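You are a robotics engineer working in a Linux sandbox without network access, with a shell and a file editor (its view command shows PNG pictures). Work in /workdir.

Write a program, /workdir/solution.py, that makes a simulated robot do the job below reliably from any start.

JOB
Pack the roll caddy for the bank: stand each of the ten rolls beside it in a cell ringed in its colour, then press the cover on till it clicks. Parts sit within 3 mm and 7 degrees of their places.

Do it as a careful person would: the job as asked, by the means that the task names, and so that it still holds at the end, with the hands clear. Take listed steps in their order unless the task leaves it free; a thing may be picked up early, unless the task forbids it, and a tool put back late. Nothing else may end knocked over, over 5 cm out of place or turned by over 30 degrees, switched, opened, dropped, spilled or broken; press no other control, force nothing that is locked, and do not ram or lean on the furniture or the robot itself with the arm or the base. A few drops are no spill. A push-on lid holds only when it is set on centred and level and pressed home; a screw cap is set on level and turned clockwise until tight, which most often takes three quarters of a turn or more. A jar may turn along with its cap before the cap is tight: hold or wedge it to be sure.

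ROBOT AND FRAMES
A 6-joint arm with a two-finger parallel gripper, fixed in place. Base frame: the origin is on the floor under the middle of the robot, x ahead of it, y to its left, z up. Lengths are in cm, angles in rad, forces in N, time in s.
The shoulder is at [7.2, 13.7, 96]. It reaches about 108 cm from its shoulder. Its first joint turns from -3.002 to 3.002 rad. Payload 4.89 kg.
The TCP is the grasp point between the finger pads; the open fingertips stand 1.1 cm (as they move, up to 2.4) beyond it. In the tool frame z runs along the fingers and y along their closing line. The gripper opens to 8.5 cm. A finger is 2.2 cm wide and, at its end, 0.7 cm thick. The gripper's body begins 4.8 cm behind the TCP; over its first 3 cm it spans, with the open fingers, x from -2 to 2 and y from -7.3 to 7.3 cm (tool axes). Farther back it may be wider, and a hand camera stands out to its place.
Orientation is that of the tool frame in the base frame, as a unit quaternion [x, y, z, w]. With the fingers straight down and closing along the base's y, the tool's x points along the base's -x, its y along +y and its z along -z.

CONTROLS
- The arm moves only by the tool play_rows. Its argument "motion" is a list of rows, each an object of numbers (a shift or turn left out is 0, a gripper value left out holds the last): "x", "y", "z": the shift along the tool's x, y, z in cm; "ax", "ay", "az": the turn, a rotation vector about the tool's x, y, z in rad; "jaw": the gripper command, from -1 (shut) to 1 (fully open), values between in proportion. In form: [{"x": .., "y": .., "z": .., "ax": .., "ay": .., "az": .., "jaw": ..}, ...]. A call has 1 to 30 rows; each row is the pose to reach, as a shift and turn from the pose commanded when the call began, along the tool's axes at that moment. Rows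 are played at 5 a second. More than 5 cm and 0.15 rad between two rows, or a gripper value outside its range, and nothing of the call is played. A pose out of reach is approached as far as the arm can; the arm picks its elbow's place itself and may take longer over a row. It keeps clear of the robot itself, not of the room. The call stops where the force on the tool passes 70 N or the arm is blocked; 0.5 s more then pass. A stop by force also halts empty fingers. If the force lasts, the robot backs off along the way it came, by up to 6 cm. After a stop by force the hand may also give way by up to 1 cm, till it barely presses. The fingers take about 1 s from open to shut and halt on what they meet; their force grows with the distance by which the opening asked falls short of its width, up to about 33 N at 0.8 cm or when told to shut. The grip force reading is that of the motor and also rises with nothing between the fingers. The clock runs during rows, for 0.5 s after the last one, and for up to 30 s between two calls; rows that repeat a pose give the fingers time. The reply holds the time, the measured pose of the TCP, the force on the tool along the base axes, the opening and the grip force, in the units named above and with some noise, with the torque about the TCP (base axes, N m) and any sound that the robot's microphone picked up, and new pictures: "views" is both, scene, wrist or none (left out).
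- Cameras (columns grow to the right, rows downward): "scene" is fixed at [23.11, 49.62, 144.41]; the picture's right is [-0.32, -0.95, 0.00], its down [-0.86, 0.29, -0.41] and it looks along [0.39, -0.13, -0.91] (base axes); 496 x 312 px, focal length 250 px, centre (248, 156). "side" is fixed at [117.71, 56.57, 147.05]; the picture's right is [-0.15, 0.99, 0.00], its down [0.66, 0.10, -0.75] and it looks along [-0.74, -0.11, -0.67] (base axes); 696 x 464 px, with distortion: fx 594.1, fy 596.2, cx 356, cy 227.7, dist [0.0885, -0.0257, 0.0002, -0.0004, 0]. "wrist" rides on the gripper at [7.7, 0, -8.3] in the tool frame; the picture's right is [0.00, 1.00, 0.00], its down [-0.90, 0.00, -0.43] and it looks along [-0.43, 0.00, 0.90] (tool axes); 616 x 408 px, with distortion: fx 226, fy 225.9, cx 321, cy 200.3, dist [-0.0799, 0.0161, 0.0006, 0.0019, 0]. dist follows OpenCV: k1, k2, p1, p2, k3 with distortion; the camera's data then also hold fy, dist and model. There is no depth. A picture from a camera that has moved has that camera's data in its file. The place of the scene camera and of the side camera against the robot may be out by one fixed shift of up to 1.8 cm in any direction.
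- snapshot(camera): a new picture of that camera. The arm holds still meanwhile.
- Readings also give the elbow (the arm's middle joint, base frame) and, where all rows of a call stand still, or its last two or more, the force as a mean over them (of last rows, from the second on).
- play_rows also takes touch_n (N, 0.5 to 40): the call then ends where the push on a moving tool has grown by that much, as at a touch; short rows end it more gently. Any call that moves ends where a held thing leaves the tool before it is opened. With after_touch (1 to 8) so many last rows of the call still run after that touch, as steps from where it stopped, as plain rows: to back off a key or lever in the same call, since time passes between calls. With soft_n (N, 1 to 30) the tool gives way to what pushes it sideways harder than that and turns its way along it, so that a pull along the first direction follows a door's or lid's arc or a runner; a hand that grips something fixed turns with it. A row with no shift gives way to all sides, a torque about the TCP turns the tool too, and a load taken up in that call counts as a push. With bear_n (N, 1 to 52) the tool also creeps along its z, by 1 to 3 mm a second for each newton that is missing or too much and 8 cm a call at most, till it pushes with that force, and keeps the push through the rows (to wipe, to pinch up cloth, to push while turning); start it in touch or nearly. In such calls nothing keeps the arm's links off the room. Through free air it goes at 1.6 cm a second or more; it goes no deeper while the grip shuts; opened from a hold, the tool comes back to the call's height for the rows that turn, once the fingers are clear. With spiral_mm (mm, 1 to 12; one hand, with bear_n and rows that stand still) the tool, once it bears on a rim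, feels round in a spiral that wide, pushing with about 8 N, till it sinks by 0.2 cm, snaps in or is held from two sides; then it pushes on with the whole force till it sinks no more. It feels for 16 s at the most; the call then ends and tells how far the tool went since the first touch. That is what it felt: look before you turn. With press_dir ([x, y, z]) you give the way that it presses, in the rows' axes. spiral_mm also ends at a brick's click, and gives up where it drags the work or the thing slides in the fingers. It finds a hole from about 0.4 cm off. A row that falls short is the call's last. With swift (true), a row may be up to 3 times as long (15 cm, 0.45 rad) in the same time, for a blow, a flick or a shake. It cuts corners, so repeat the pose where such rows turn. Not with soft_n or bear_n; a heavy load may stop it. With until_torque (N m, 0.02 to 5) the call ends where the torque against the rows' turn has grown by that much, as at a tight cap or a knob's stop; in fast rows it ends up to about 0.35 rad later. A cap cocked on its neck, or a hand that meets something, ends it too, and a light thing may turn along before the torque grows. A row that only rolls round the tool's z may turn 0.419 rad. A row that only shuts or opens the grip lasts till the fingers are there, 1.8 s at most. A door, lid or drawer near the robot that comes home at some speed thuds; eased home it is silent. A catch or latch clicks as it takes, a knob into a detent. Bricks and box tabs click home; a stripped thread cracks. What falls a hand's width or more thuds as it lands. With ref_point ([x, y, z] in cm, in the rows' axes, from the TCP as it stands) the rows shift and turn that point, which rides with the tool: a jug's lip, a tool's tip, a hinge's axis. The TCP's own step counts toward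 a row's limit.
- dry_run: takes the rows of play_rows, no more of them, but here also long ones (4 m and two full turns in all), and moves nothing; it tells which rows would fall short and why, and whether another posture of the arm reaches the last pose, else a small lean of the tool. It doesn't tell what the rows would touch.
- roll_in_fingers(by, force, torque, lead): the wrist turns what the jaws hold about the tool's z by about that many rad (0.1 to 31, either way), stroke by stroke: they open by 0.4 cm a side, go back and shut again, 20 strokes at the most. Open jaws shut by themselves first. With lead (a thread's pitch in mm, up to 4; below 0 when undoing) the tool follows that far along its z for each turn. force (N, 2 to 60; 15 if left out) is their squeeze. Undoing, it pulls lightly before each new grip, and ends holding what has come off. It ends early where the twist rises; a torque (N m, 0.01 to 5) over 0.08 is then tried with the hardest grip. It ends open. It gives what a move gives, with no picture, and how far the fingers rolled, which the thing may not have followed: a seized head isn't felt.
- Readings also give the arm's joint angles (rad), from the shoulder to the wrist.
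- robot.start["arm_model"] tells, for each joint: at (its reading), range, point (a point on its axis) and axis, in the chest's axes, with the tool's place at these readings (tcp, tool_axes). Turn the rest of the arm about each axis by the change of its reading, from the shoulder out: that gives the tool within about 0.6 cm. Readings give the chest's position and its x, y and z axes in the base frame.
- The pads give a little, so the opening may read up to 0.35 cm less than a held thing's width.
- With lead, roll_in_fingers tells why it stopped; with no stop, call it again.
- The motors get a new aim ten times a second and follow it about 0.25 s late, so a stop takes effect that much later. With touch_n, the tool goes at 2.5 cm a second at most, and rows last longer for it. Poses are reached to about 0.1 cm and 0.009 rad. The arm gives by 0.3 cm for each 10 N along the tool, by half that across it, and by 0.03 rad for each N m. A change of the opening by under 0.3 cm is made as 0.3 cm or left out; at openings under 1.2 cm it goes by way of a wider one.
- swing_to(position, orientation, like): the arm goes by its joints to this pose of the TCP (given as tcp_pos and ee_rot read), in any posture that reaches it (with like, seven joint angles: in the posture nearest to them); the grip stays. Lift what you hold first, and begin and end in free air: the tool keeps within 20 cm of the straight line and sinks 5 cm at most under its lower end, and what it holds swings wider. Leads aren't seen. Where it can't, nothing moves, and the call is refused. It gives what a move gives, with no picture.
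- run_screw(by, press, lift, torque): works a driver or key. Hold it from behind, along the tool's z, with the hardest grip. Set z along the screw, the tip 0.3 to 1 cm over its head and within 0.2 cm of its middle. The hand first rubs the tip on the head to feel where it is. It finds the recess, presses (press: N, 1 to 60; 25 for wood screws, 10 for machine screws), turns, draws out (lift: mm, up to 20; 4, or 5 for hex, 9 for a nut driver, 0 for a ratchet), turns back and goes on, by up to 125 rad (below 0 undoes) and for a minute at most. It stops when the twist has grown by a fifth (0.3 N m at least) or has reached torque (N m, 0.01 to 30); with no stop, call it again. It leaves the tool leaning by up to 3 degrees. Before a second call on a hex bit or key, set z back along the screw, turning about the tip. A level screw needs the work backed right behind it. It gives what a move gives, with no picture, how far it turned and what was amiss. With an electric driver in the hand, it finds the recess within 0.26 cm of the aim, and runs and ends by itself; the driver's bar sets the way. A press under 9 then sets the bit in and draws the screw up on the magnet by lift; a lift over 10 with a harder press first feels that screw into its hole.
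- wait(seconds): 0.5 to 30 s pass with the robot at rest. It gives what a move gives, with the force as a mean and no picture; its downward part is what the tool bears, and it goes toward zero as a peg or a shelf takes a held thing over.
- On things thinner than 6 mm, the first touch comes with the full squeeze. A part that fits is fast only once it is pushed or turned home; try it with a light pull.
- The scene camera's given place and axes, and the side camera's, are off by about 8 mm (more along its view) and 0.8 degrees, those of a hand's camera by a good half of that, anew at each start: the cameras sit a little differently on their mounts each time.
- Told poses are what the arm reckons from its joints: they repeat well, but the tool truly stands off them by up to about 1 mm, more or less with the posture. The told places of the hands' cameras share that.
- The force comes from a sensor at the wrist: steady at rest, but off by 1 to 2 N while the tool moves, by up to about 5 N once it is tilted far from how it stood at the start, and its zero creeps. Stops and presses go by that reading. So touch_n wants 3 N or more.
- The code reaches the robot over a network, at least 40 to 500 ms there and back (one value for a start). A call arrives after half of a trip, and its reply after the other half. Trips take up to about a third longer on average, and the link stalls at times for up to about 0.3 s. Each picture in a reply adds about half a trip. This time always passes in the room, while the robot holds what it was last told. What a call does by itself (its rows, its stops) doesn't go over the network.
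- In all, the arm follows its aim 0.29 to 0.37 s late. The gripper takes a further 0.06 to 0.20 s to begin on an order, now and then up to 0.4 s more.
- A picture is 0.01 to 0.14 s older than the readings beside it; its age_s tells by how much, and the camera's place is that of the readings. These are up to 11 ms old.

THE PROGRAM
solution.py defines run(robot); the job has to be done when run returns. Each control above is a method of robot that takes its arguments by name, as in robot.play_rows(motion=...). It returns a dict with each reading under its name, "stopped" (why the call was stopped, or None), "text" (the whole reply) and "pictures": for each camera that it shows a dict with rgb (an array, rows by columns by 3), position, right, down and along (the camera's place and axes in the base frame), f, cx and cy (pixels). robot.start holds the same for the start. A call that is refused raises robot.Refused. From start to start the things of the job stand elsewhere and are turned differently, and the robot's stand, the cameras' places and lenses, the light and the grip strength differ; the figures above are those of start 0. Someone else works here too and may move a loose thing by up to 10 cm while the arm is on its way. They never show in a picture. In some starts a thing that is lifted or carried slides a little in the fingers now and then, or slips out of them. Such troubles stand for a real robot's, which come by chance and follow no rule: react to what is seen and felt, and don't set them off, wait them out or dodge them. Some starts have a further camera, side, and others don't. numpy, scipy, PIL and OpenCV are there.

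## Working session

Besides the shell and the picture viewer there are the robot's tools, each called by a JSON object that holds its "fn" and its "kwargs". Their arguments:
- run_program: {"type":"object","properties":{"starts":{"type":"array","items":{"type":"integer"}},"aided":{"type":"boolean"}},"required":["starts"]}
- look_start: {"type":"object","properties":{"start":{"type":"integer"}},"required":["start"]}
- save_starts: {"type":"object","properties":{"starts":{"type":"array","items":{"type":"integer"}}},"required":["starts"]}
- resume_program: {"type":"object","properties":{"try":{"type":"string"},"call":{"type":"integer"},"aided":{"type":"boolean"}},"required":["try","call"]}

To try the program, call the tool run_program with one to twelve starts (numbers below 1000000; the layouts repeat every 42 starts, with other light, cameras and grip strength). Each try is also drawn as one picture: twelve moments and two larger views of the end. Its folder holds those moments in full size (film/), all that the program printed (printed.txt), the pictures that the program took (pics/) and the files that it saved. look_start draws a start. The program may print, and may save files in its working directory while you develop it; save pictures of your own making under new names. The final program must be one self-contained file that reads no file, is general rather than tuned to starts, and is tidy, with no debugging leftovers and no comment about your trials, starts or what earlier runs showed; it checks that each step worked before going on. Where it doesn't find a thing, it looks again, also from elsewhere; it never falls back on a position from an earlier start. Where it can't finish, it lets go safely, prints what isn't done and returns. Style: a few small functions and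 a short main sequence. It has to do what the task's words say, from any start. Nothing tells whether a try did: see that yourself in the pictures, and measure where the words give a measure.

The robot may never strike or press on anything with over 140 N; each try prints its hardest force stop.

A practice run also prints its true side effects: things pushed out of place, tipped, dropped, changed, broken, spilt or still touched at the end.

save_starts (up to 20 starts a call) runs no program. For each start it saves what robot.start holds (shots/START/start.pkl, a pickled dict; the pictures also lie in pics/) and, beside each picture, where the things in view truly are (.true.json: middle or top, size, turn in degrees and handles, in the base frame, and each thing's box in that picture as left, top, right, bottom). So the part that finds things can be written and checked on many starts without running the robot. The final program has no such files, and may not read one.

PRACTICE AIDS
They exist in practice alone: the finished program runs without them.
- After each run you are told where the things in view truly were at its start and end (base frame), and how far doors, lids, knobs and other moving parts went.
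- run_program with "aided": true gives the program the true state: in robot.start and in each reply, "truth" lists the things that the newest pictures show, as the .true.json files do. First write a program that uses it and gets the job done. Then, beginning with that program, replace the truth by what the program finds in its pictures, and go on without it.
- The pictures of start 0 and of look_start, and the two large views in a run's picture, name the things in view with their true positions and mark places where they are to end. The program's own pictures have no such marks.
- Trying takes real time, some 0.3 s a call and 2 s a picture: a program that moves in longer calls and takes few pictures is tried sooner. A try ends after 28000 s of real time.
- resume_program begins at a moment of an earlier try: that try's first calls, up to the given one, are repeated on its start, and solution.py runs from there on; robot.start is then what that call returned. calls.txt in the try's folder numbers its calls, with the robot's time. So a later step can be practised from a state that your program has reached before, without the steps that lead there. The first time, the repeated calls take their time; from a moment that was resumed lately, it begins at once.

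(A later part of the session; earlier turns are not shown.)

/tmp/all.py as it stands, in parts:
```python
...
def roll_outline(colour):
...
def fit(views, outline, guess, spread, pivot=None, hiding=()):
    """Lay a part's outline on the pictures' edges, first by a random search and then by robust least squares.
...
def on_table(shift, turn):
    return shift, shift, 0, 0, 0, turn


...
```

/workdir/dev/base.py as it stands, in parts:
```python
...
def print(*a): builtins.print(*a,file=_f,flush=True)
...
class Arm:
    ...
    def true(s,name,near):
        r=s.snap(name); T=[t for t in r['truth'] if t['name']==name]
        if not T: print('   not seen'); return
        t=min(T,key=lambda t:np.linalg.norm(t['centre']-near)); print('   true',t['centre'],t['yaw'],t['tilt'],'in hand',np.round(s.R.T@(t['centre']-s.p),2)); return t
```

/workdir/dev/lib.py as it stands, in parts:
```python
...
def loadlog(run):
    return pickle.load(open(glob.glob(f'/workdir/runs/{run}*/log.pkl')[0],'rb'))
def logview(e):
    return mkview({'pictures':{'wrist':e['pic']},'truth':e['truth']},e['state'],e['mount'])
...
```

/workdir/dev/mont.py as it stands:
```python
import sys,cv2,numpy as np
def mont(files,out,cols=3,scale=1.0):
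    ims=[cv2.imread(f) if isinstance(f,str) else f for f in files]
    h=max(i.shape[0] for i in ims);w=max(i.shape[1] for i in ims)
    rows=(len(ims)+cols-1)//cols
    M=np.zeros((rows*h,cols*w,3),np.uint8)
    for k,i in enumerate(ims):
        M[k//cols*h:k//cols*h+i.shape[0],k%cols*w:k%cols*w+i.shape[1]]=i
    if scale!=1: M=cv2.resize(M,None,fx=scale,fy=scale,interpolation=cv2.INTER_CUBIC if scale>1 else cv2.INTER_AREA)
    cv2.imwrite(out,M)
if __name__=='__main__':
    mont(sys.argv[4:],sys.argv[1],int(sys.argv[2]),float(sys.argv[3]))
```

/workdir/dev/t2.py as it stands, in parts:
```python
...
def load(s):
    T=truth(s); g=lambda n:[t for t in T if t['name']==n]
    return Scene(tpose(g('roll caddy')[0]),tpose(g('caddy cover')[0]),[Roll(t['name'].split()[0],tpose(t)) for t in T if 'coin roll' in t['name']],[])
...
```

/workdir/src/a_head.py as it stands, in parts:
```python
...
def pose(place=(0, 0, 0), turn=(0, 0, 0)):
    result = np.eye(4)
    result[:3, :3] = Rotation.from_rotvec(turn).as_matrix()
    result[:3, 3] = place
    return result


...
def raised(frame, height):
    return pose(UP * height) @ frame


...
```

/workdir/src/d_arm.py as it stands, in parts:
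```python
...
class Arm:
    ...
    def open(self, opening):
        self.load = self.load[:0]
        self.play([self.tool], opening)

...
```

```bash
cd /workdir && grep -h "take blue" runs/010_start*/out.txt | cut -c1-200 | head -30; python - <<'E'
import json
t=json.load(open('/workdir/shots/0/pics/000_side.true.json'))
for x in (t if isinstance(t,list) else t['things']): print(x)
E
```

```text
312 v37 c132 take blue roll S0.79[67.08 50.39 77.45]e[-0.02 -0.01 -0.05] [67.1  50.39 77.45]e[-0.   -0.01 -0.05]
365 v42 c154 take blue roll S0.78[64.07 47.2  77.5 ]e[-0.03 -0.    0.  ] [64.04 47.2  77.5 ]e[-0.06  0.    0.  ]
417 v47 c176 take blue roll S0.89[70.08 53.58 77.45]e[-0.02 -0.02 -0.05] [70.11 53.57 77.45]e[ 0.01 -0.03 -0.05]
467 v52 c197 take blue roll S0.89[73.14 56.8  77.48]e[ 0.04  0.   -0.02] [73.14 56.75 77.48]e[ 0.04 -0.05 -0.02]
522 v56 c218 take blue roll S0.76[38.2  81.29 77.11]e[-0.   -0.01  0.01] [38.24 81.34 77.11]e[0.04 0.04 0.01]
312 v37 c131 take blue roll S0.80[71.13 48.4  77.43]e[-0.07  0.1  -0.07] [71.17 48.36 77.43]e[-0.03  0.06 -0.07]
367 v42 c153 take blue roll S0.80[64.82 42.26 77.48]e[ 0.02  0.06 -0.02] [64.81 42.27 77.48]e[ 0.01  0.07 -0.02]
422 v47 c175 take blue roll S0.80[67.95 45.31 77.44]e[-0.05  0.01 -0.06] [68.   45.3  77.44]e[-0.    0.   -0.06]
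498 v52 c198 take blue roll S0.78[74.37 51.34 77.39]e[ 0.07 -0.06 -0.11] [74.37 51.42 77.39]e[ 0.07  0.02 -0.11]
555 v56 c219 take blue roll S0.74[42.77 79.9  77.16]e[-0.03 -0.    0.06] [42.76 79.8  77.16]e[-0.04 -0.1   0.06]
269 v32 c112 take blue roll S0.91[69.24 45.23 77.41]e[ 0.04 -0.07 -0.09] [69.28 45.22 77.41]e[ 0.08 -0.08 -0.09]
324 v37 c133 take blue roll S0.83[66.85 41.57 77.43]e[ 0.05 -0.03 -0.07] [66.84 41.56 77.43]e[ 0.04 -0.04 -0.07]
379 v42 c155 take blue roll S0.92[74.09 52.63 77.4 ]e[-0.01  0.03 -0.1 ] [74.13 52.54 77.4 ]e[ 0.03 -0.06 -0.1 ]
437 v46 c176 take blue roll S0.87[47.81 87.36 77.15]e[ 0.01 -0.04  0.05] [47.92 87.3  77.15]e[ 0.12 -0.1   0.05]
498 v51 c198 take blue roll S0.91[71.7  48.88 77.39]e[-0.   -0.02 -0.11] [71.71 48.89 77.39]e[ 0.01 -0.01 -0.11]
561 v55 c220 take blue roll S0.90[47.95 87.35 77.12]e[ 0.05 -0.05  0.02] [48.04 87.33 77.12]e[ 0.14 -0.07  0.02]
330 v37 c131 take blue roll S0.82[64.49 53.8  77.61]e[-0.01 -0.2   0.11] [64.52 53.81 77.61]e[ 0.02 -0.19  0.11]
390 v42 c153 take blue roll S0.79[60.82 51.35 77.65]e[ 0.02 -0.15  0.15] [60.81 51.36 77.65]e[ 0.01 -0.14  0.15]
448 v47 c175 take blue roll S0.77[57.19 48.87 77.66]e[-0.01 -0.23  0.16] [57.11 48.94 77.66]e[-0.09 -0.16  0.16]
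512 v52 c198 take blue roll S0.80[53.47 46.4  77.55]e[-0.03 -0.2   0.05] [53.49 46.53 77.55]e[-0.01 -0.07  0.05]
319 v37 c132 take blue roll S0.79[68.33 29.35 77.58]e[ 0.03 -0.05  0.08] [68.36 29.34 77.58]e[ 0.06 -0.06  0.08]
390 v42 c155 take blue roll S0.83[62.4  22.84 77.56]e[ 0.   -0.06  0.06] [62.43 22.9  77.56]e[ 0.03 -0.    0.06]
444 v47 c177 take blue roll S0.84[65.37 26.13 77.55]e[-0.03 -0.07  0.05] [65.39 26.13 77.55]e[-0.01 -0.07  0.05]
504 v52 c200 take blue roll S0.85[71.3  32.61 77.6 ]e[-0.   -0.09  0.1 ] [71.33 32.59 77.6 ]e[ 0.03 -0.11  0.1 ]
302 v37 c132 take blue roll S0.84[74.37 34.71 77.46]e[-0.13 -0.09 -0.04] [74.4  34.7  77.46]e[-0.1  -0.1  -0.04]
352 v42 c154 take blue roll S0.87[77.6  37.72 77.38]e[-0.1   0.02 -0.12] [77.62 37.68 77.38]e[-0.08 -0.02 -0.12]
403 v47 c175 take blue roll S0.89[80.91 40.68 77.4 ]e[-0.09 -0.02 -0.1 ] [80.84 40.62 77.4 ]e[-0.16 -0.08 -0.1 ]
457 v51 c196 take blue roll S0.88[51.79 74.55 77.02]e[-0.01 -0.05 -0.08] [51.72 74.54 77.02]e[-0.08 -0.06 -0.08]
512 v56 c218 take blue roll S0.80[84.06 43.69 77.4 ]e[-0.14 -0.01 -0.1 ] [84.08 43.6  77.4 ]e[-0.12 -0.1  -0.1 ]
563 v60 c239 take blue roll S0.87[51.79 74.57 77.03]e[ 0.09 -0.03 -0.07] [51.72 74.55 77.03]e[ 0.02 -0.05 -0.07]
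{'name': 'roll caddy', 'centre': [58.8, 71.6, 77.8], 'size': [21.8, 9.6, 3.6], 'yaw': -45.0, 'tilt': 0, 'foot_top_z': [76.0, 79.6], 'box': [434, 262, 588, 385]}
{'name': 'red coin roll', 'centre': [30.5, 82.2, 79.9], 'size': [2.0, 2.0, 7.8], 'yaw': -82.0, 'tilt': 0, 'foot_top_z': [76.0, 83.8], 'box': [558, 173, 580, 214]}
{'name': 'red coin roll', 'centre': [43.9, 76.9, 79.9], 'size': [2.0, 2.0, 7.8], 'yaw': 7.0, 'tilt': 0, 'foot_top_z': [76.0, 83.8], 'box': [533, 219, 556, 262]}
{'name': 'blue coin roll', 'centre': [73.1, 56.8, 77.5], 'size': [2.2, 2.2, 8.0], 'yaw': -133.0, 'tilt': 90, 'foot_top_z': [76.4, 78.6], 'box': [376, 366, 431, 413]}
{'name': 'blue coin roll', 'centre': [70.1, 53.6, 77.5], 'size': [2.2, 2.2, 8.0], 'yaw': -133.0, 'tilt': 90, 'foot_top_z': [76.4, 78.6], 'box': [354, 344, 409, 389]}
{'name': 'blue coin roll', 'centre': [67.1, 50.4, 77.5], 'size': [2.2, 2.2, 8.0], 'yaw': -133.0, 'tilt': 90, 'foot_top_z': [76.4, 78.6], 'box': [335, 325, 388, 367]}
{'name': 'blue coin roll', 'centre': [64.1, 47.2, 77.5], 'size': [2.2, 2.2, 8.0], 'yaw': -133.0, 'tilt': 90, 'foot_top_z': [76.4, 78.6], 'box': [317, 306, 368, 346]}
{'name': 'green coin roll', 'centre': [33.2, 89.5, 79.4], 'size': [1.9, 1.9, 6.9], 'yaw': 108.0, 'tilt': 0, 'foot_top_z': [76.0, 82.9], 'box': [602, 190, 626, 228]}
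{'name': 'green coin roll', 'centre': [41.0, 73.7, 79.4], 'size': [1.9, 1.9, 6.9], 'yaw': -82.0, 'tilt': 0, 'foot_top_z': [76.0, 82.9], 'box': [513, 211, 533, 248]}
{'name': 'orange coin roll', 'centre': [34.3, 77.4, 79.6], 'size': [2.5, 2.5, 7.2], 'yaw': 64.0, 'tilt': 0, 'foot_top_z': [76.0, 83.2], 'box': [531, 186, 554, 226]}
{'name': 'orange coin roll', 'centre': [45.3, 88.2, 79.6], 'size': [2.5, 2.5, 7.2], 'yaw': -129.0, 'tilt': 0, 'foot_top_z': [76.0, 83.2], 'box': [604, 235, 635, 279]}
{'name': 'caddy cover', 'centre': [51.1, 60.6, 80.6], 'size': [21.6, 9.4, 9.2], 'yaw': -34.0, 'tilt': 0, 'foot_top_z': [76.0, 85.2], 'box': [372, 201, 506, 332]}
```

```bash
cd /workdir && for d in runs/011_start*; do echo $d $(grep -m1 " caddy S" $d/out.txt | cut -d' ' -f5-) $(grep -h "take blue" $d/out.txt | sed 's/.*\[\(.*\)\]/\1/' | awk '{printf "%s ", $3}'); done; diff runs/010_start0/solution.py runs/011_start13/solution.py; for d in runs/010_start*; do echo $d $(grep -m1 " caddy S" $d/out.txt | cut -d' ' -f5-) $(grep -h "gripped" $d/out.txt | awk '{printf "%s/%s ", $5,$9}'); done
```

```text
runs/011_start13 S0.91[62.54 66.59 79.54] 77.38 77.33 77.4 77.41 77.1
runs/011_start14 S0.90[54.79 59.28 79.49] 77.26 77.28 77.25 77.3
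runs/011_start15 S0.93[65.87 64.55 79.59] 77.34 77.34 77.36 77.17 77.35 77.16
runs/011_start16 S0.89[58.63 64.53 79.61] 77.35 77.39 77.39 77.41
runs/011_start17 S0.92[65.92 64.46 79.51] 77.3 77.29 77.31 77.33 77.16
runs/011_start18 S0.88[53.22 75.54 79.58] 77.37 77.37 77.37 77.37
runs/011_start19 S0.90[50.63 64.18 79.62] 77.49 77.5 77.51 77.47
runs/011_start20 S0.87[65.62 63.22 79.55] 77.27 77.28 77.26 77.37 77.16 77.31 77.15
runs/011_start21 S0.85[55.34 67.95 79.56] 77.36 77.41 77.39 77.4
runs/011_start41 S0.94[68.92 59.09 79.55] 77.32 77.15 77.32 77.13 77.33 77.15 77.31 77.15
5a6
> import re
20,23c21,24
<     'green': Kind(0.93, 6.9, (75, 150), 0.33, 1.49, (70, 130, 60)),
<     'orange': Kind(1.25, 7.2, (20, 34), 0.76, 1.80, (240, 140, 50)),
<     'red': Kind(0.99, 7.8, (-5, 13), 0.78, 1.54, (225, 75, 55)),
<     'blue': Kind(1.10, 8.0, (200, 245), 0.25, 1.65, (85, 105, 155)),
---
>     'green': Kind(0.935, 6.9, (75, 150), 0.33, 1.49, (70, 130, 60)),
>     'orange': Kind(1.265, 7.2, (20, 34), 0.76, 1.80, (240, 140, 50)),
>     'red': Kind(1.0, 7.8, (-5, 13), 0.78, 1.54, (225, 75, 55)),
>     'blue': Kind(1.12, 8.0, (200, 245), 0.25, 1.65, (85, 105, 155)),
25c26,27
< LABEL = 0.29  # the label reaches this share of the length from the middle
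---
> LABEL = 0.286  # the label reaches this share of the length from the middle
> ROLL_ROUNDING = 0.2
38,39c40,41
< SHELL, SHELL_TOP = (10.8, 4.7), 7.0
< HANDLE, HANDLE_TOP = (3.0, 0.9), 9.2
---
> SHELL, SHELL_TOP = (10.8, 4.7), 7.2
> HANDLE, HANDLE_TOP, HANDLE_ROUNDING = (3.0, 0.9), 9.2, 0.3
184c186
< def rectangle(half, height, spacing, sign=0, rounding=0.2):
---
> def rectangle(half, height, spacing, sign=0):
187,188c189,194
<     return np.vstack([line(a + rounding * unit(b - a), b - rounding * unit(b - a),
<                            int(np.linalg.norm(b - a) / spacing), sign) for a, b in sides])
---
>     return np.vstack([line(a, b, round(np.linalg.norm(b - a) / spacing), sign) for a, b in sides])
> 
> 
> def rounded(edges, eye, radius):
>     """The silhouette of a rounding of this radius about these edges."""
>     return np.hstack([edges[:, :3] + radius * unit(np.cross(edges[:, 3:6], eye - edges[:, :3])), edges[:, 3:]])
201c207
<     handle = rectangle(HANDLE, HANDLE_TOP - 0.06, 0.2)
---
>     handle = rectangle(np.subtract(HANDLE, HANDLE_ROUNDING), HANDLE_TOP - HANDLE_ROUNDING, 0.15)
203,204c209,210
<     handle[facing, 2] = SHELL_TOP
<     return np.vstack([handle, rectangle(SHELL, SHELL_TOP, 0.5)])
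---
>     handle[facing, 2] = SHELL_TOP + HANDLE_ROUNDING
>     return np.vstack([rounded(handle, eye, HANDLE_ROUNDING), rectangle(SHELL, SHELL_TOP - 0.1, 0.6)])
220c226,227
<             edges.append(arc(end * (length / 2 - 0.05) * UP, radius - 0.05, far if end_in_view else near))
---
>             rim = arc(end * (length / 2 - ROLL_ROUNDING) * UP, radius - ROLL_ROUNDING, far if end_in_view else near)
>             edges.append(rounded(rim, eye, ROLL_ROUNDING * (end if end_in_view else -end)))
647a655
>         self.clicked = False
661a670
>             self.clicked |= bool(re.search(r'heard:.*(snap|click)', self.state['text']))
726a736,738
> SURVEYS = [(0, 0.6), (-0.9, 0.35), (0.9, 0.35)]
> 
> 
756d767
<     radius, length = KINDS[colour][:2]
760,761c771,774
<     inside = [(cell.colour == colour, Roll(colour, place)) for cell, place, score in zip(CELLS, seats, sunk) if score > 0.2]
<     floor = grid(50, 50, 0.3).reshape(-1, 3) + caddy[:3, 3] - CADDY_HEIGHT * UP
---
>     seated = [Roll(colour, place) for cell, place, score in zip(CELLS, seats, sunk) if score > 0.2 and cell.colour == colour]
>     strays = [Roll(colour, place) for cell, place, score in zip(CELLS, seats, sunk) if score > 0.35 and cell.colour != colour]
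>     missing = sum(cell.colour == colour for cell in CELLS) - len(seated)
>     floor = grid(55, 55, 0.3).reshape(-1, 3) + caddy[:3, 3] - CADDY_HEIGHT * UP
763d775
<     guesses = [roll_guesses(views, colour, floor, False), roll_guesses(views, colour, floor + REST_HEIGHT / 2 * UP, True)]
765,767c777,781
<     for likeness, roll in spot_rolls(views, colour, guesses, 0.12)[:8]:
<         exact = fit(views, roll_outline(colour), roll.pose, on_table(0.2, 0) if stands(roll) else (0.2, 0.2, 0.2, 0, 0, 0.05))
<         found.append((likeness, exact.support, roll._replace(pose=exact.pose)))
---
>     if missing:
>         guesses = [roll_guesses(views, colour, floor, False), roll_guesses(views, colour, floor + REST_HEIGHT / 2 * UP, True)]
>         for likeness, roll in spot_rolls(views, colour, guesses, 0.12)[:8]:
>             exact = fit(views, roll_outline(colour), roll.pose, on_table(0.2, 0) if stands(roll) else (0.2, 0.2, 0.2, 0, 0, 0.05))
>             found.append((likeness, exact.support, roll._replace(pose=exact.pose)))
770,773c784
<     seated = [roll for right, roll in inside if right]
<     missing = sum(cell.colour == colour for cell in CELLS) - len(seated)
<     loose = [roll for right, roll in inside if not right] + [roll for likeness, support, roll in found if likeness * support > 0.08]
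<     return seated, loose[:missing]
---
>     return seated, (strays + [roll for likeness, support, roll in found if support > 0.5])[:missing]
776c787
< def survey(arm, scene, turn):
---
> def survey(arm, scene, turn, slant):
779,780c790,791
<     middle = scene.caddy[:3, 3] + 5 * level(inward)
<     views = [arm.look_at(middle + side * level(inward + np.pi / 2), 27, inward + turn, 0.45) for side in (20, 0, -22)]
---
>     middle = scene.caddy[:3, 3] + 6 * level(inward)
>     views = [arm.look_at(middle + side * level(inward + np.pi / 2), 32, inward + turn, slant) for side in (16, -6, -26)]
785c796
<     if caddy.support < 0.4:
---
>     if caddy.support < 0.45:
787c798
<     _, spotted = spot_cover(views, raised(caddy.pose, -CADDY_HEIGHT)[:3, 3], 35)
---
>     _, spotted = spot_cover(views, raised(caddy.pose, -CADDY_HEIGHT)[:3, 3], 38)
795a807,817
> def full_survey(arm, scene, first):
>     """Survey the table, and again from elsewhere while a roll is not accounted for."""
>     scenes = []
>     for turn, slant in SURVEYS[first:] + SURVEYS[:first]:
>         scenes.append(survey(arm, scene, turn, slant))
>         if len(scenes[-1].loose + scenes[-1].seated) == len(CELLS):
>             break
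>         note('INCOMPLETE', len(scenes[-1].loose), len(scenes[-1].seated))
>     return max(scenes, key=lambda scene: len(scene.loose + scene.seated))
> 
> 
819c841
<     note('gripped', arm.state['opening'], arm.state['grasp_force'])
---
>     note('gripped', arm.state['opening'], arm.state['grasp_force'], arm.state['contact_force'])
820a843
>         arm.open(max(arm.state['opening'], part.width) + RELEASE_GAP)
830,832c853,857
<     steady = fit([view], part.outline, held, (0.03, 0.03, 0.03, 0.004, 0.004, 0.004), pads)
<     swung = [pads @ pose(turn=(0, angle, 0)) @ np.linalg.inv(pads) @ held for angle in np.arange(-0.6, 0.61, 0.15)]
<     slid = best_fit([view], part.outline, swung, (0.4, 0.03, 0.4, 0.004, 0.06, 0.004), pivot=pads)
---
>     steady = fit([view], part.outline, held, (0.04, 0.04, 0.04, 0.004, 0.004, 0.004), pads)
>     swung = [pads @ pose(turn=(0, angle, 0)) @ np.linalg.inv(pads) @ held for angle in np.linspace(-0.6, 0.6, 13)]
>     fits = [fit([view], part.outline, guess, (0.4, 0.04, 0.4, 0.004, 0.05, 0.004), pads) for guess in swung]
>     fits = [found for found in fits if np.hypot(*seen_from(found.pose, view.eye)[:2]) > 3 or part is COVER]
>     slid = max(fits + [steady], key=lambda found: found.support)
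834,837c859,862
<     found = steady
<     if found.support > 0.3:
<         grip = np.linalg.inv(found.pose) @ arm.tool
<         arm.load = seen_from(grip, part.points)
---
>     if slid.support > steady.support + 0.2:
>         note('SLID', np.round(seen_from(arm.tool, slid.pose[:3, 3]) - seen_from(arm.tool, held[:3, 3]), 2), float(np.arccos(min(1, slid.pose[:3, 2] @ held[:3, 2]))))
>     grip = np.linalg.inv((slid if slid.support > steady.support + 0.2 else steady).pose) @ arm.tool
>     arm.load = seen_from(grip, part.points)
843,855c868,885
<     put = best_frame(scene, places, grip, part.width + RELEASE_GAP, but)
<     if put.score == -np.inf:
<         raise Trouble(f'there is no room to set the {part.name} in place')
<     arm.travel(put.thing @ grip)
<     view = arm.look()
<     grip = check_grip(arm, view, part, grip)
<     hiding = [roll_points(roll) for roll in scene.seated] + ([] if part is COVER else [placed(arm.tool, arm.load)])
<     caddy = fit([view], caddy_outline, scene.caddy, (0.2, 0.2, 0.08, 0.002, 0.002, 0.01), hiding=hiding)
<     note('lineup', caddy, scene.caddy)
<     if caddy.support < 0.45:
<         raise Trouble('the caddy is not where it was seen')
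<     seen = caddy.pose @ np.linalg.inv(scene.caddy) @ put.thing
<     return grip, pose(seen[:3, 3], UP * bearing(seen[:3, 0]))
---
>     opening = part.width + RELEASE_GAP
>     for _ in range(3):
>         put = best_frame(scene, places, grip, opening, but)
>         if put.score == -np.inf:
>             break
>         arm.travel(put.thing @ grip)
>         view = arm.look()
>         grip = check_grip(arm, view, part, grip)
>         if best_frame(scene, put.thing[None], grip, opening, but).score < put.score - 0.5:
>             continue
>         hiding = [roll_points(roll) for roll in scene.seated] + ([] if part is COVER else [placed(arm.tool, arm.load)])
>         caddy = fit([view], caddy_outline, scene.caddy, (0.2, 0.2, 0.08, 0.002, 0.002, 0.01), hiding=hiding)
>         note('lineup', caddy, scene.caddy)
>         if caddy.support < 0.55:
>             raise Trouble('the caddy is not where it was seen')
>         seen = caddy.pose @ np.linalg.inv(scene.caddy) @ put.thing
>         return grip, pose(seen[:3, 3], UP * bearing(seen[:3, 0]))
>     raise Trouble(f'there is no room to set the {part.name} in place')
861,864c891,896
<     if arm.lower(raised(goal, depth + 0.6)) < 0.3:
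<         arm.lower(raised(goal, -0.3), 0.2)
<     note('lowered', np.round(arm.tool[:3, 3] - goal[:3, 3], 2), arm.state['contact_force'])
<     if depth / 2 < arm.tool[2, 3] - goal[2, 3] < depth + 1.5:
---
>     gap = arm.lower(raised(goal, depth + 0.6)) + depth + 0.6
>     for _ in range(2):
>         if depth / 2 < gap < depth + 0.9:
>             gap = arm.lower(raised(goal, -0.3), 0.2) - 0.3
>             note('lowered', np.round(arm.tool[:3, 3] - goal[:3, 3], 2), arm.state['contact_force'])
>     if depth / 2 < gap < depth + 1.5:
910a943
>     arm.clicked = False
915c948
<                 for force in (26, 34, 42):
---
>                 for force in (27, 35, 43):
917,919c950,956
<                     note('press', force, np.round(arm.tool[:3, 3] - (place @ grip)[:3, 3], 2), arm.state['contact_force'], 'heard' in arm.state['text'])
<                     if 'snap' in arm.state['text']:
<                         return arm.open(COVER.width + TAKING_GAP)
---
>                     note('press', force, np.round(arm.tool[:3, 3] - (place @ grip)[:3, 3], 2), arm.state['contact_force'], arm.clicked)
>                     if arm.clicked:
>                         break
>                 arm.bear(2)
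>                 note('eased', np.round(arm.tool[:3, 3] - (place @ grip)[:3, 3], 2), arm.state['contact_force'])
>                 if arm.clicked:
>                     return arm.open(COVER.width + TAKING_GAP)
931c968
<             scene = survey(arm, scene, (0, -0.7, 0.7)[failures % 3])
---
>             scene = full_survey(arm, scene, failures % 3)
942,943d978
<             if not len(arm.load) and arm.state['opening'] < 3.5:
<                 arm.open(3.6)
runs/010_start0 S0.90[58.87 71.57 79.57]e[ 0.07 -0.03 -0.03] 1.92/ 1.92/ 2.56/ 2.53/ 2.00/ 2.03/ 2.21/ 2.21/ 2.21/ 2.21/ 2.21/ 6.00/
runs/010_start2 S0.95[62.18 66.85 79.56]e[-0.02 0.05 -0.04] 1.89/ 1.92/ 2.56/ 2.56/ 2.00/ 2.03/ 2.21/ 2.21/ 2.21/ 2.21/ 2.21/ 6.00/
runs/010_start3 S0.95[60.28 68.74 79.52]e[ 0.08 -0.06 -0.08] 1.93/ 2.52/ 2.55/ 1.99/ 2.03/ 2.20/ 2.20/ 2.20/ 2.20/ 2.20/ 2.20/ 1.93/ 6.05/
runs/010_start4 S0.70[51.93 71.39 79.71]e[ 0.13 -0.21 0.11] 1.92/ 1.92/ 2.57/ 2.57/ 2.05/ 2.01/ 2.20/ 2.20/ 2.20/ 2.20/ 6.01/
runs/010_start6 S0.95[59.24 49.5 79.65]e[ 0.04 -0.1 0.05] 1.93/ 1.93/ 2.55/ 2.52/ 2.05/ 2.05/ 2.20/ 2.20/ 2.20/ 2.20/
runs/010_start9 S0.96[69.38 60.85 79.52]e[-0.02 -0.15 -0.08] 1.89/ 1.91/ 2.53/ 2.55/ 2.05/ 2.00/ 2.21/ 2.21/ 2.21/ 2.21/ 2.21/ 2.21/ 6.00/
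```

```bash
cd /workdir && cat > dev/t4.py <<'E'
from lib import *
for run in ['011_start13','011_start14','011_start16','011_start17','011_start19','011_start20','011_start41']:
    L=loadlog(run); res=[]
    for i,e in enumerate(L):
        N=[n for n in e['notes'] if n[0]=='found' and n[1]=='blue']
        if not N or (i%3 and 0): continue
        cad=[n for n in e['notes'] if n[0]=='caddy'][0][1][1]; tab=cad[2,3]-3.6
        views=[logview(x) for x in L[i-2:i+1]]
        for lk,su,(c,T) in N[0][2]:
            if su<.5: continue
            o=roll_outline('blue'); z0=T[2,3]-tab
            f=fit(views,o,T,(0.2,0.2,0.6,0,0,0.03)); f2=fit(views,o,f.pose,(0.2,0.2,0.6,0,0,0.03))
            s=[fit(views,o,raised(T,h+1.11-z0),on_table(.2,.03)).support for h in (0,.4)]
            res.append([z0,f.pose[2,3]-tab,f2.pose[2,3]-tab,*s])
    res=np.array(res); r=res[:,0]>1.28
    print(run,r.sum(),res[r].mean(0).round(2),res[r].std(0).round(2),(res[r,4]>res[r,3]).mean().round(2), (~r).sum(), res[~r].mean(0).round(2) if (~r).any() else '')
E
cd dev && time python t4.py
```

```text
011_start13 34 [1.44 1.44 1.44 0.69 0.9 ] [0.02 0.02 0.02 0.04 0.03] 1.0 1 [1.16 1.15 1.15 0.91 0.61]
011_start14 54 [1.37 1.39 1.39 0.73 0.83] [0.04 0.05 0.06 0.1  0.05] 1.0 0 
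011_start16 50 [1.4  1.42 1.43 0.73 0.83] [0.03 0.04 0.04 0.1  0.05] 0.94 0 
011_start17 34 [1.39 1.4  1.4  0.62 0.78] [0.02 0.02 0.02 0.04 0.03] 1.0 1 [1.25 1.24 1.24 0.78 0.7 ]
011_start19 34 [1.47 1.48 1.48 0.66 0.89] [0.02 0.02 0.02 0.04 0.03] 1.0 0 
011_start20 32 [1.33 1.33 1.33 0.81 0.84] [0.03 0.04 0.04 0.05 0.05] 0.81 8 [1.25 1.24 1.24 0.82 0.72]
011_start41 56 [1.36 1.37 1.37 0.75 0.85] [0.03 0.04 0.04 0.06 0.04] 0.93 4 [1.2  1.19 1.19 0.89 0.71]
real	0m59.488s
user	1m56.624s
sys	0m1.151s
```

```bash
cd /workdir && cat > dev/t5.py <<'E'
from lib import *
for d in sorted(glob.glob('/workdir/runs/01[01]_start*')):
    L=pickle.load(open(d+'/log.pkl','rb')); res=[]
    for i,e in enumerate(L):
        for n in e['notes']:
            if n[0]=='take' and 'roll' in n[1] and n[2][1][2,2]<.5:
                c=n[1].split()[0]; T=n[2][1]; v=logview(e); o=roll_outline(c)
                f=fit([v],o,T,(0.2,0.2,0.3,0,0,0.03)); f=fit([v],o,f.pose,(0.1,0.1,0.2,0,0,0.02))
                res.append('%s %.2f>%.2f'%(c[0],T[2,3]-76,f.pose[2,3]-76))
    print(d[-11:],' | '.join(res))
E
cd dev && time python t5.py
```

```text
/010_start0 b 1.45>1.57 | b 1.50>1.52 | b 1.45>1.48 | b 1.48>1.60 | b 1.11>1.23
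/010_start2 b 1.43>1.51 | b 1.48>1.50 | b 1.44>1.58 | b 1.39>1.56 | b 1.16>1.26
/010_start3 b 1.41>1.30 | b 1.43>1.39 | b 1.40>1.51 | b 1.15>1.02 | b 1.39>1.42 | b 1.12>1.06
/010_start4 b 1.61>1.58 | b 1.65>1.62 | b 1.66>1.57 | b 1.55>1.60
/010_start6 b 1.58>1.59 | b 1.56>1.60 | b 1.55>1.54 | b 1.60>1.57
/010_start9 b 1.46>1.45 | b 1.38>1.35 | b 1.40>1.48 | b 1.02>1.07 | b 1.40>1.38 | b 1.03>1.10
011_start13 b 1.38>1.46 | b 1.33>1.37 | b 1.40>1.47 | b 1.41>1.58 | b 1.10>1.12
011_start14 g 0.91>0.77 | b 1.26>1.38 | b 1.28>1.49 | b 1.25>1.45 | b 1.30>1.43
011_start15 b 1.34>1.42 | b 1.34>1.53 | b 1.36>1.59 | b 1.17>1.08 | b 1.35>1.58 | b 1.16>1.14
011_start16 b 1.35>1.46 | b 1.39>1.42 | b 1.39>1.50 | b 1.41>1.48
011_start17 b 1.30>1.35 | b 1.29>1.41 | b 1.31>1.43 | b 1.33>1.46 | b 1.16>1.08
011_start18 b 1.37>1.46 | b 1.37>1.50 | b 1.37>1.35 | b 1.37>1.52
011_start19 b 1.49>1.53 | b 1.50>1.50 | b 1.51>1.50 | b 1.47>1.47
011_start20 b 1.27>1.53 | b 1.28>1.32 | b 1.26>1.41 | b 1.37>1.60 | b 1.16>1.18 | b 1.31>1.58 | b 1.15>1.21
011_start21 b 1.36>1.48 | b 1.41>1.44 | b 1.39>1.40 | b 1.40>1.50
011_start41 b 1.32>1.52 | b 1.15>0.99 | b 1.32>1.52 | b 1.13>1.04 | b 1.33>1.53 | b 1.15>1.00 | b 1.31>1.55 | b 1.15>1.00
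real	0m4.135s
user	0m7.698s
sys	0m0.272s
```

```bash
cd /workdir && cat > dev/t6.py <<'E'
from lib import *
import json
for d in sorted(glob.glob(f'/workdir/runs/{sys.argv[1]}*')):
    L=pickle.load(open(d+'/log.pkl','rb')); s=d.split('start')[-1]
    prev={}
    for f in glob.glob(f'/workdir/shots/{s}/pics/*.true.json'):
        t=json.load(open(f))
        for x in (t if isinstance(t,list) else t['things']): prev[(x['name'],tuple(x['centre']))]=np.array(x['centre'][:2])
    known=list(prev.values()); out=[]
    for i,e in enumerate(L):
        for n in e['notes']:
            P=[]
            if n[0] in('caddy','cover') and n[1][2]>.45: P=[(n[0],n[1][1])]
            if n[0]=='found': P=[(n[1]+('|' if T[2,2]>.9 else '-'),T) for lk,su,(c,T) in n[2] if su>.55]
            for name,T in P:
                dist=min(np.linalg.norm(T[:2,3]-k) for k in known)
                if dist>.6: out.append(f'v{i} {name} {T[:2,3].round(1)} d{dist:.1f}'); known.append(T[:2,3])
    print(d[-11:],len(prev),out)
E
cd dev && python t6.py 011
```

```text
011_start13 13 ['v55 blue- [43.  79.2] d4.3']
011_start14 12 ['v15 green- [38.6 72.4] d3.8']
011_start15 13 ['v56 blue- [46.5 72.2] d3.5']
011_start16 12 []
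011_start17 12 []
011_start18 12 ['v31 red- [ 63.2 130.3] d41.9']
011_start19 12 []
011_start20 12 ['v54 blue- [45.6 76.1] d2.3']
011_start21 12 []
011_start41 12 ['v22 green| [46.8 67.3] d3.5', 'v55 blue- [49.4 73. ] d2.1']
```

```bash
cd /workdir && ls runs; cat dev/moves.py; for r in 00 01; do python dev/moves.py $r 2>&1 | tail -30 | cut -c1-200; done
```

```text
002_start1
005_start1
006_start0
006_start10
006_start11
006_start12
006_start2
006_start3
006_start4
006_start5
006_start6
006_start7
006_start8
006_start9
007_start1
008_start1
009_start1
010_start0
010_start2
010_start3
010_start4
010_start6
010_start9
011_start13
011_start14
011_start15
011_start16
011_start17
011_start18
011_start19
011_start20
011_start21
011_start41
from lib import *
# things that moved without being held, and in-hand changes
for d in sorted(glob.glob(f'/workdir/runs/{sys.argv[1]}*')):
    L=pickle.load(open(d+'/log.pkl','rb')); o=[]; last={}
    for i,e in enumerate(L):
        for t in e['truth'] or []:
            if 'coin roll' in t['name'] or 'nickel' in t['name']: continue
            c=np.array(t['centre'])
            if t['name'] in last and np.linalg.norm(c-last[t['name']])>.6 and not len(e['load']): o.append(f"v{i} {t['name']} {np.round(c-last[t['name']],1)}")
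            last[t['name']]=c
        for n in e['notes']:
            if n[0] in('grip','take') and e['truth']:
                T=n[4] if n[0]=='grip' else n[3]; c=placed(T,(0,0,4.6 if n[1]=='cover' else 0))
                tt=[t for t in e['truth'] if n[1].split()[0]+' coin' in t['name'] or n[1]=='cover' and 'cover' in t['name']]
                if not tt: continue
                t=min(tt,key=lambda t:np.linalg.norm(t['centre']-c)); dd=t['centre']-c
                if np.linalg.norm(dd)>.25 or (n[0]=='grip' and t['tilt']>2): o.append(f"v{i} {n[0]} {n[1]} {np.round(dd,1)} tilt {t['tilt']}")
    print(d.split('/')[-1],'; '.join(o))
Traceback (most recent call last):
  File "/workdir/dev/moves.py", line 4, in <module>
    L=pickle.load(open(d+'/log.pkl','rb')); o=[]; last={}
                  ~~~~^^^^^^^^^^^^^^^^^^^
FileNotFoundError: [Errno 2] No such file or directory: '/workdir/runs/002_start1/log.pkl'
010_start0 v24 tube cap [ 3.7 -3.7  0. ]; v62 grip cover [-0.3 -0.2  0. ] tilt 0
010_start2 v24 tube cap [ 3.8 -3.8  0. ]
010_start3 v47 grip blue roll [ 0.1 -0.   0.1] tilt 179; v68 tube cap [ 7.5 -7.5  0. ]
010_start4 v4 tube cap [ 7.5 -7.5  0. ]; v7 take green roll [-0.3  0.1 -0.2] tilt 0; v12 take green roll [-0.3  0.1 -0.2] tilt 0; v17 take orange roll [-0.4  0.1 -0.1] tilt 0; v19 tube cap [ 3.7 -3.8 
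010_start6 v1 tube cap [-3.7  3.8  0. ]; v4 tube cap [ 7.5 -7.5  0. ]; v9 tube cap [ 3.8 -3.7  0. ]; v24 tube cap [ 3.8 -3.7  0. ]; v49 tube cap [ 7.5 -7.5  0. ]
010_start9 v4 tube cap [ 3.8 -3.8  0. ]; v14 tube cap [ 3.8 -3.8  0. ]; v24 tube cap [ 3.8 -3.8  0. ]; v61 grip blue roll [ 0.1 -0.   0.1] tilt 180
011_start13 
011_start14 
011_start15 
011_start16 
011_start17 
011_start18 
011_start19 
011_start20 
011_start21 
011_start41 
```

```bash
cd /workdir && ls runs/00[2789]* runs/005*; for r in 007 008 009; do echo == $r; grep -E "cover S|TROUBLE|take cover" runs/${r}_start1/out.txt | cut -c1-160 | head -20; done
```

```text
runs/002_start1:
pics

runs/005_start1:
calls.txt
film
film.png
log.pkl
pics
printed.txt
solution.py

runs/007_start1:
calls.txt
film
film.png
log.pkl
out.txt
pics
printed.txt
solution.py

runs/008_start1:
calls.txt
film
film.png
log.pkl
out.txt
pics
printed.txt
solution.py

runs/009_start1:
calls.txt
film
film.png
log.pkl
out.txt
pics
printed.txt
solution.py
== 007
== 008
== 009
36 v6 c14 cover S0.65[34.83 56.36 75.95]e[ 0.03  0.06 -0.05]
77 v11 c33 cover S0.63[34.81 56.37 75.95]e[ 0.01  0.07 -0.05]
119 v16 c52 cover S0.63[34.83 56.38 75.95]e[ 0.03  0.08 -0.05]
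194 v22 c79 cover S0.65[34.81 56.35 75.95]e[ 0.01  0.05 -0.05]
255 v27 c99 cover S0.65[34.82 56.36 75.95]e[ 0.02  0.06 -0.05]
```

```bash
cd /workdir && python - <<'E'
import json,glob,pickle,numpy as np
for f in glob.glob('shots/1/pics/*.true.json'):
    t=json.load(open(f))
    for x in (t if isinstance(t,list) else t['things']):
        if 'cover' in x['name']: print(f,x['centre'])
for d in sorted(glob.glob('runs/00*')):
    try: L=pickle.load(open(d+'/log.pkl','rb'))
    except Exception as e: continue
    seq=[]
    def walk(o):
        if isinstance(o,dict):
            if o.get('name')=='caddy cover': 
                if not seq or np.linalg.norm(np.subtract(seq[-1][1],o['centre']))>.5: seq.append((cur[0],o['centre']))
            else:
                for k,v in o.items():
                    if k not in('pic','pictures'): walk(v)
        elif isinstance(o,(list,tuple)):
            for v in o: walk(v)
    cur=[0]
    for i,e in enumerate(L if isinstance(L,list) else [L]): cur[0]=i; walk(e)
    print(d,seq)
E
```

```text
shots/1/pics/000_wrist.true.json [34.8, 56.3, 80.6]
shots/1/pics/000_side.true.json [34.8, 56.3, 80.6]
shots/1/pics/000_scene.true.json [34.8, 56.3, 80.6]
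runs/005_start1 [(0, [34.8, 56.3, 80.6])]
runs/006_start0 [(0, [51.1, 60.6, 80.6])]
runs/006_start10 [(0, [41.8, 48.0, 80.6])]
runs/006_start11 [(0, [44.4, 64.1, 80.6])]
runs/006_start12 [(0, [45.8, 48.6, 80.6])]
runs/006_start2 [(0, [52.0, 56.6, 80.6])]
runs/006_start3 [(0, [53.3, 57.8, 80.6])]
runs/006_start4 [(0, [43.2, 62.7, 80.6])]
runs/006_start5 [(0, [53.0, 49.2, 80.6])]
runs/006_start6 [(0, [50.0, 38.6, 80.6])]
runs/006_start7 [(0, [44.5, 44.7, 80.6])]
runs/006_start8 [(0, [47.3, 55.0, 80.6])]
runs/006_start9 [(0, [60.1, 50.6, 80.6]), (5, [56.8, 54.6, 80.6])]
runs/007_start1 []
runs/008_start1 [(0, [34.8, 56.3, 80.6]), (38, [44.4, 64.4, 90.0]), (39, [44.3, 64.4, 84.2]), (45, [44.4, 64.4, 82.8])]
runs/009_start1 [(0, [34.8, 56.3, 80.6])]
```

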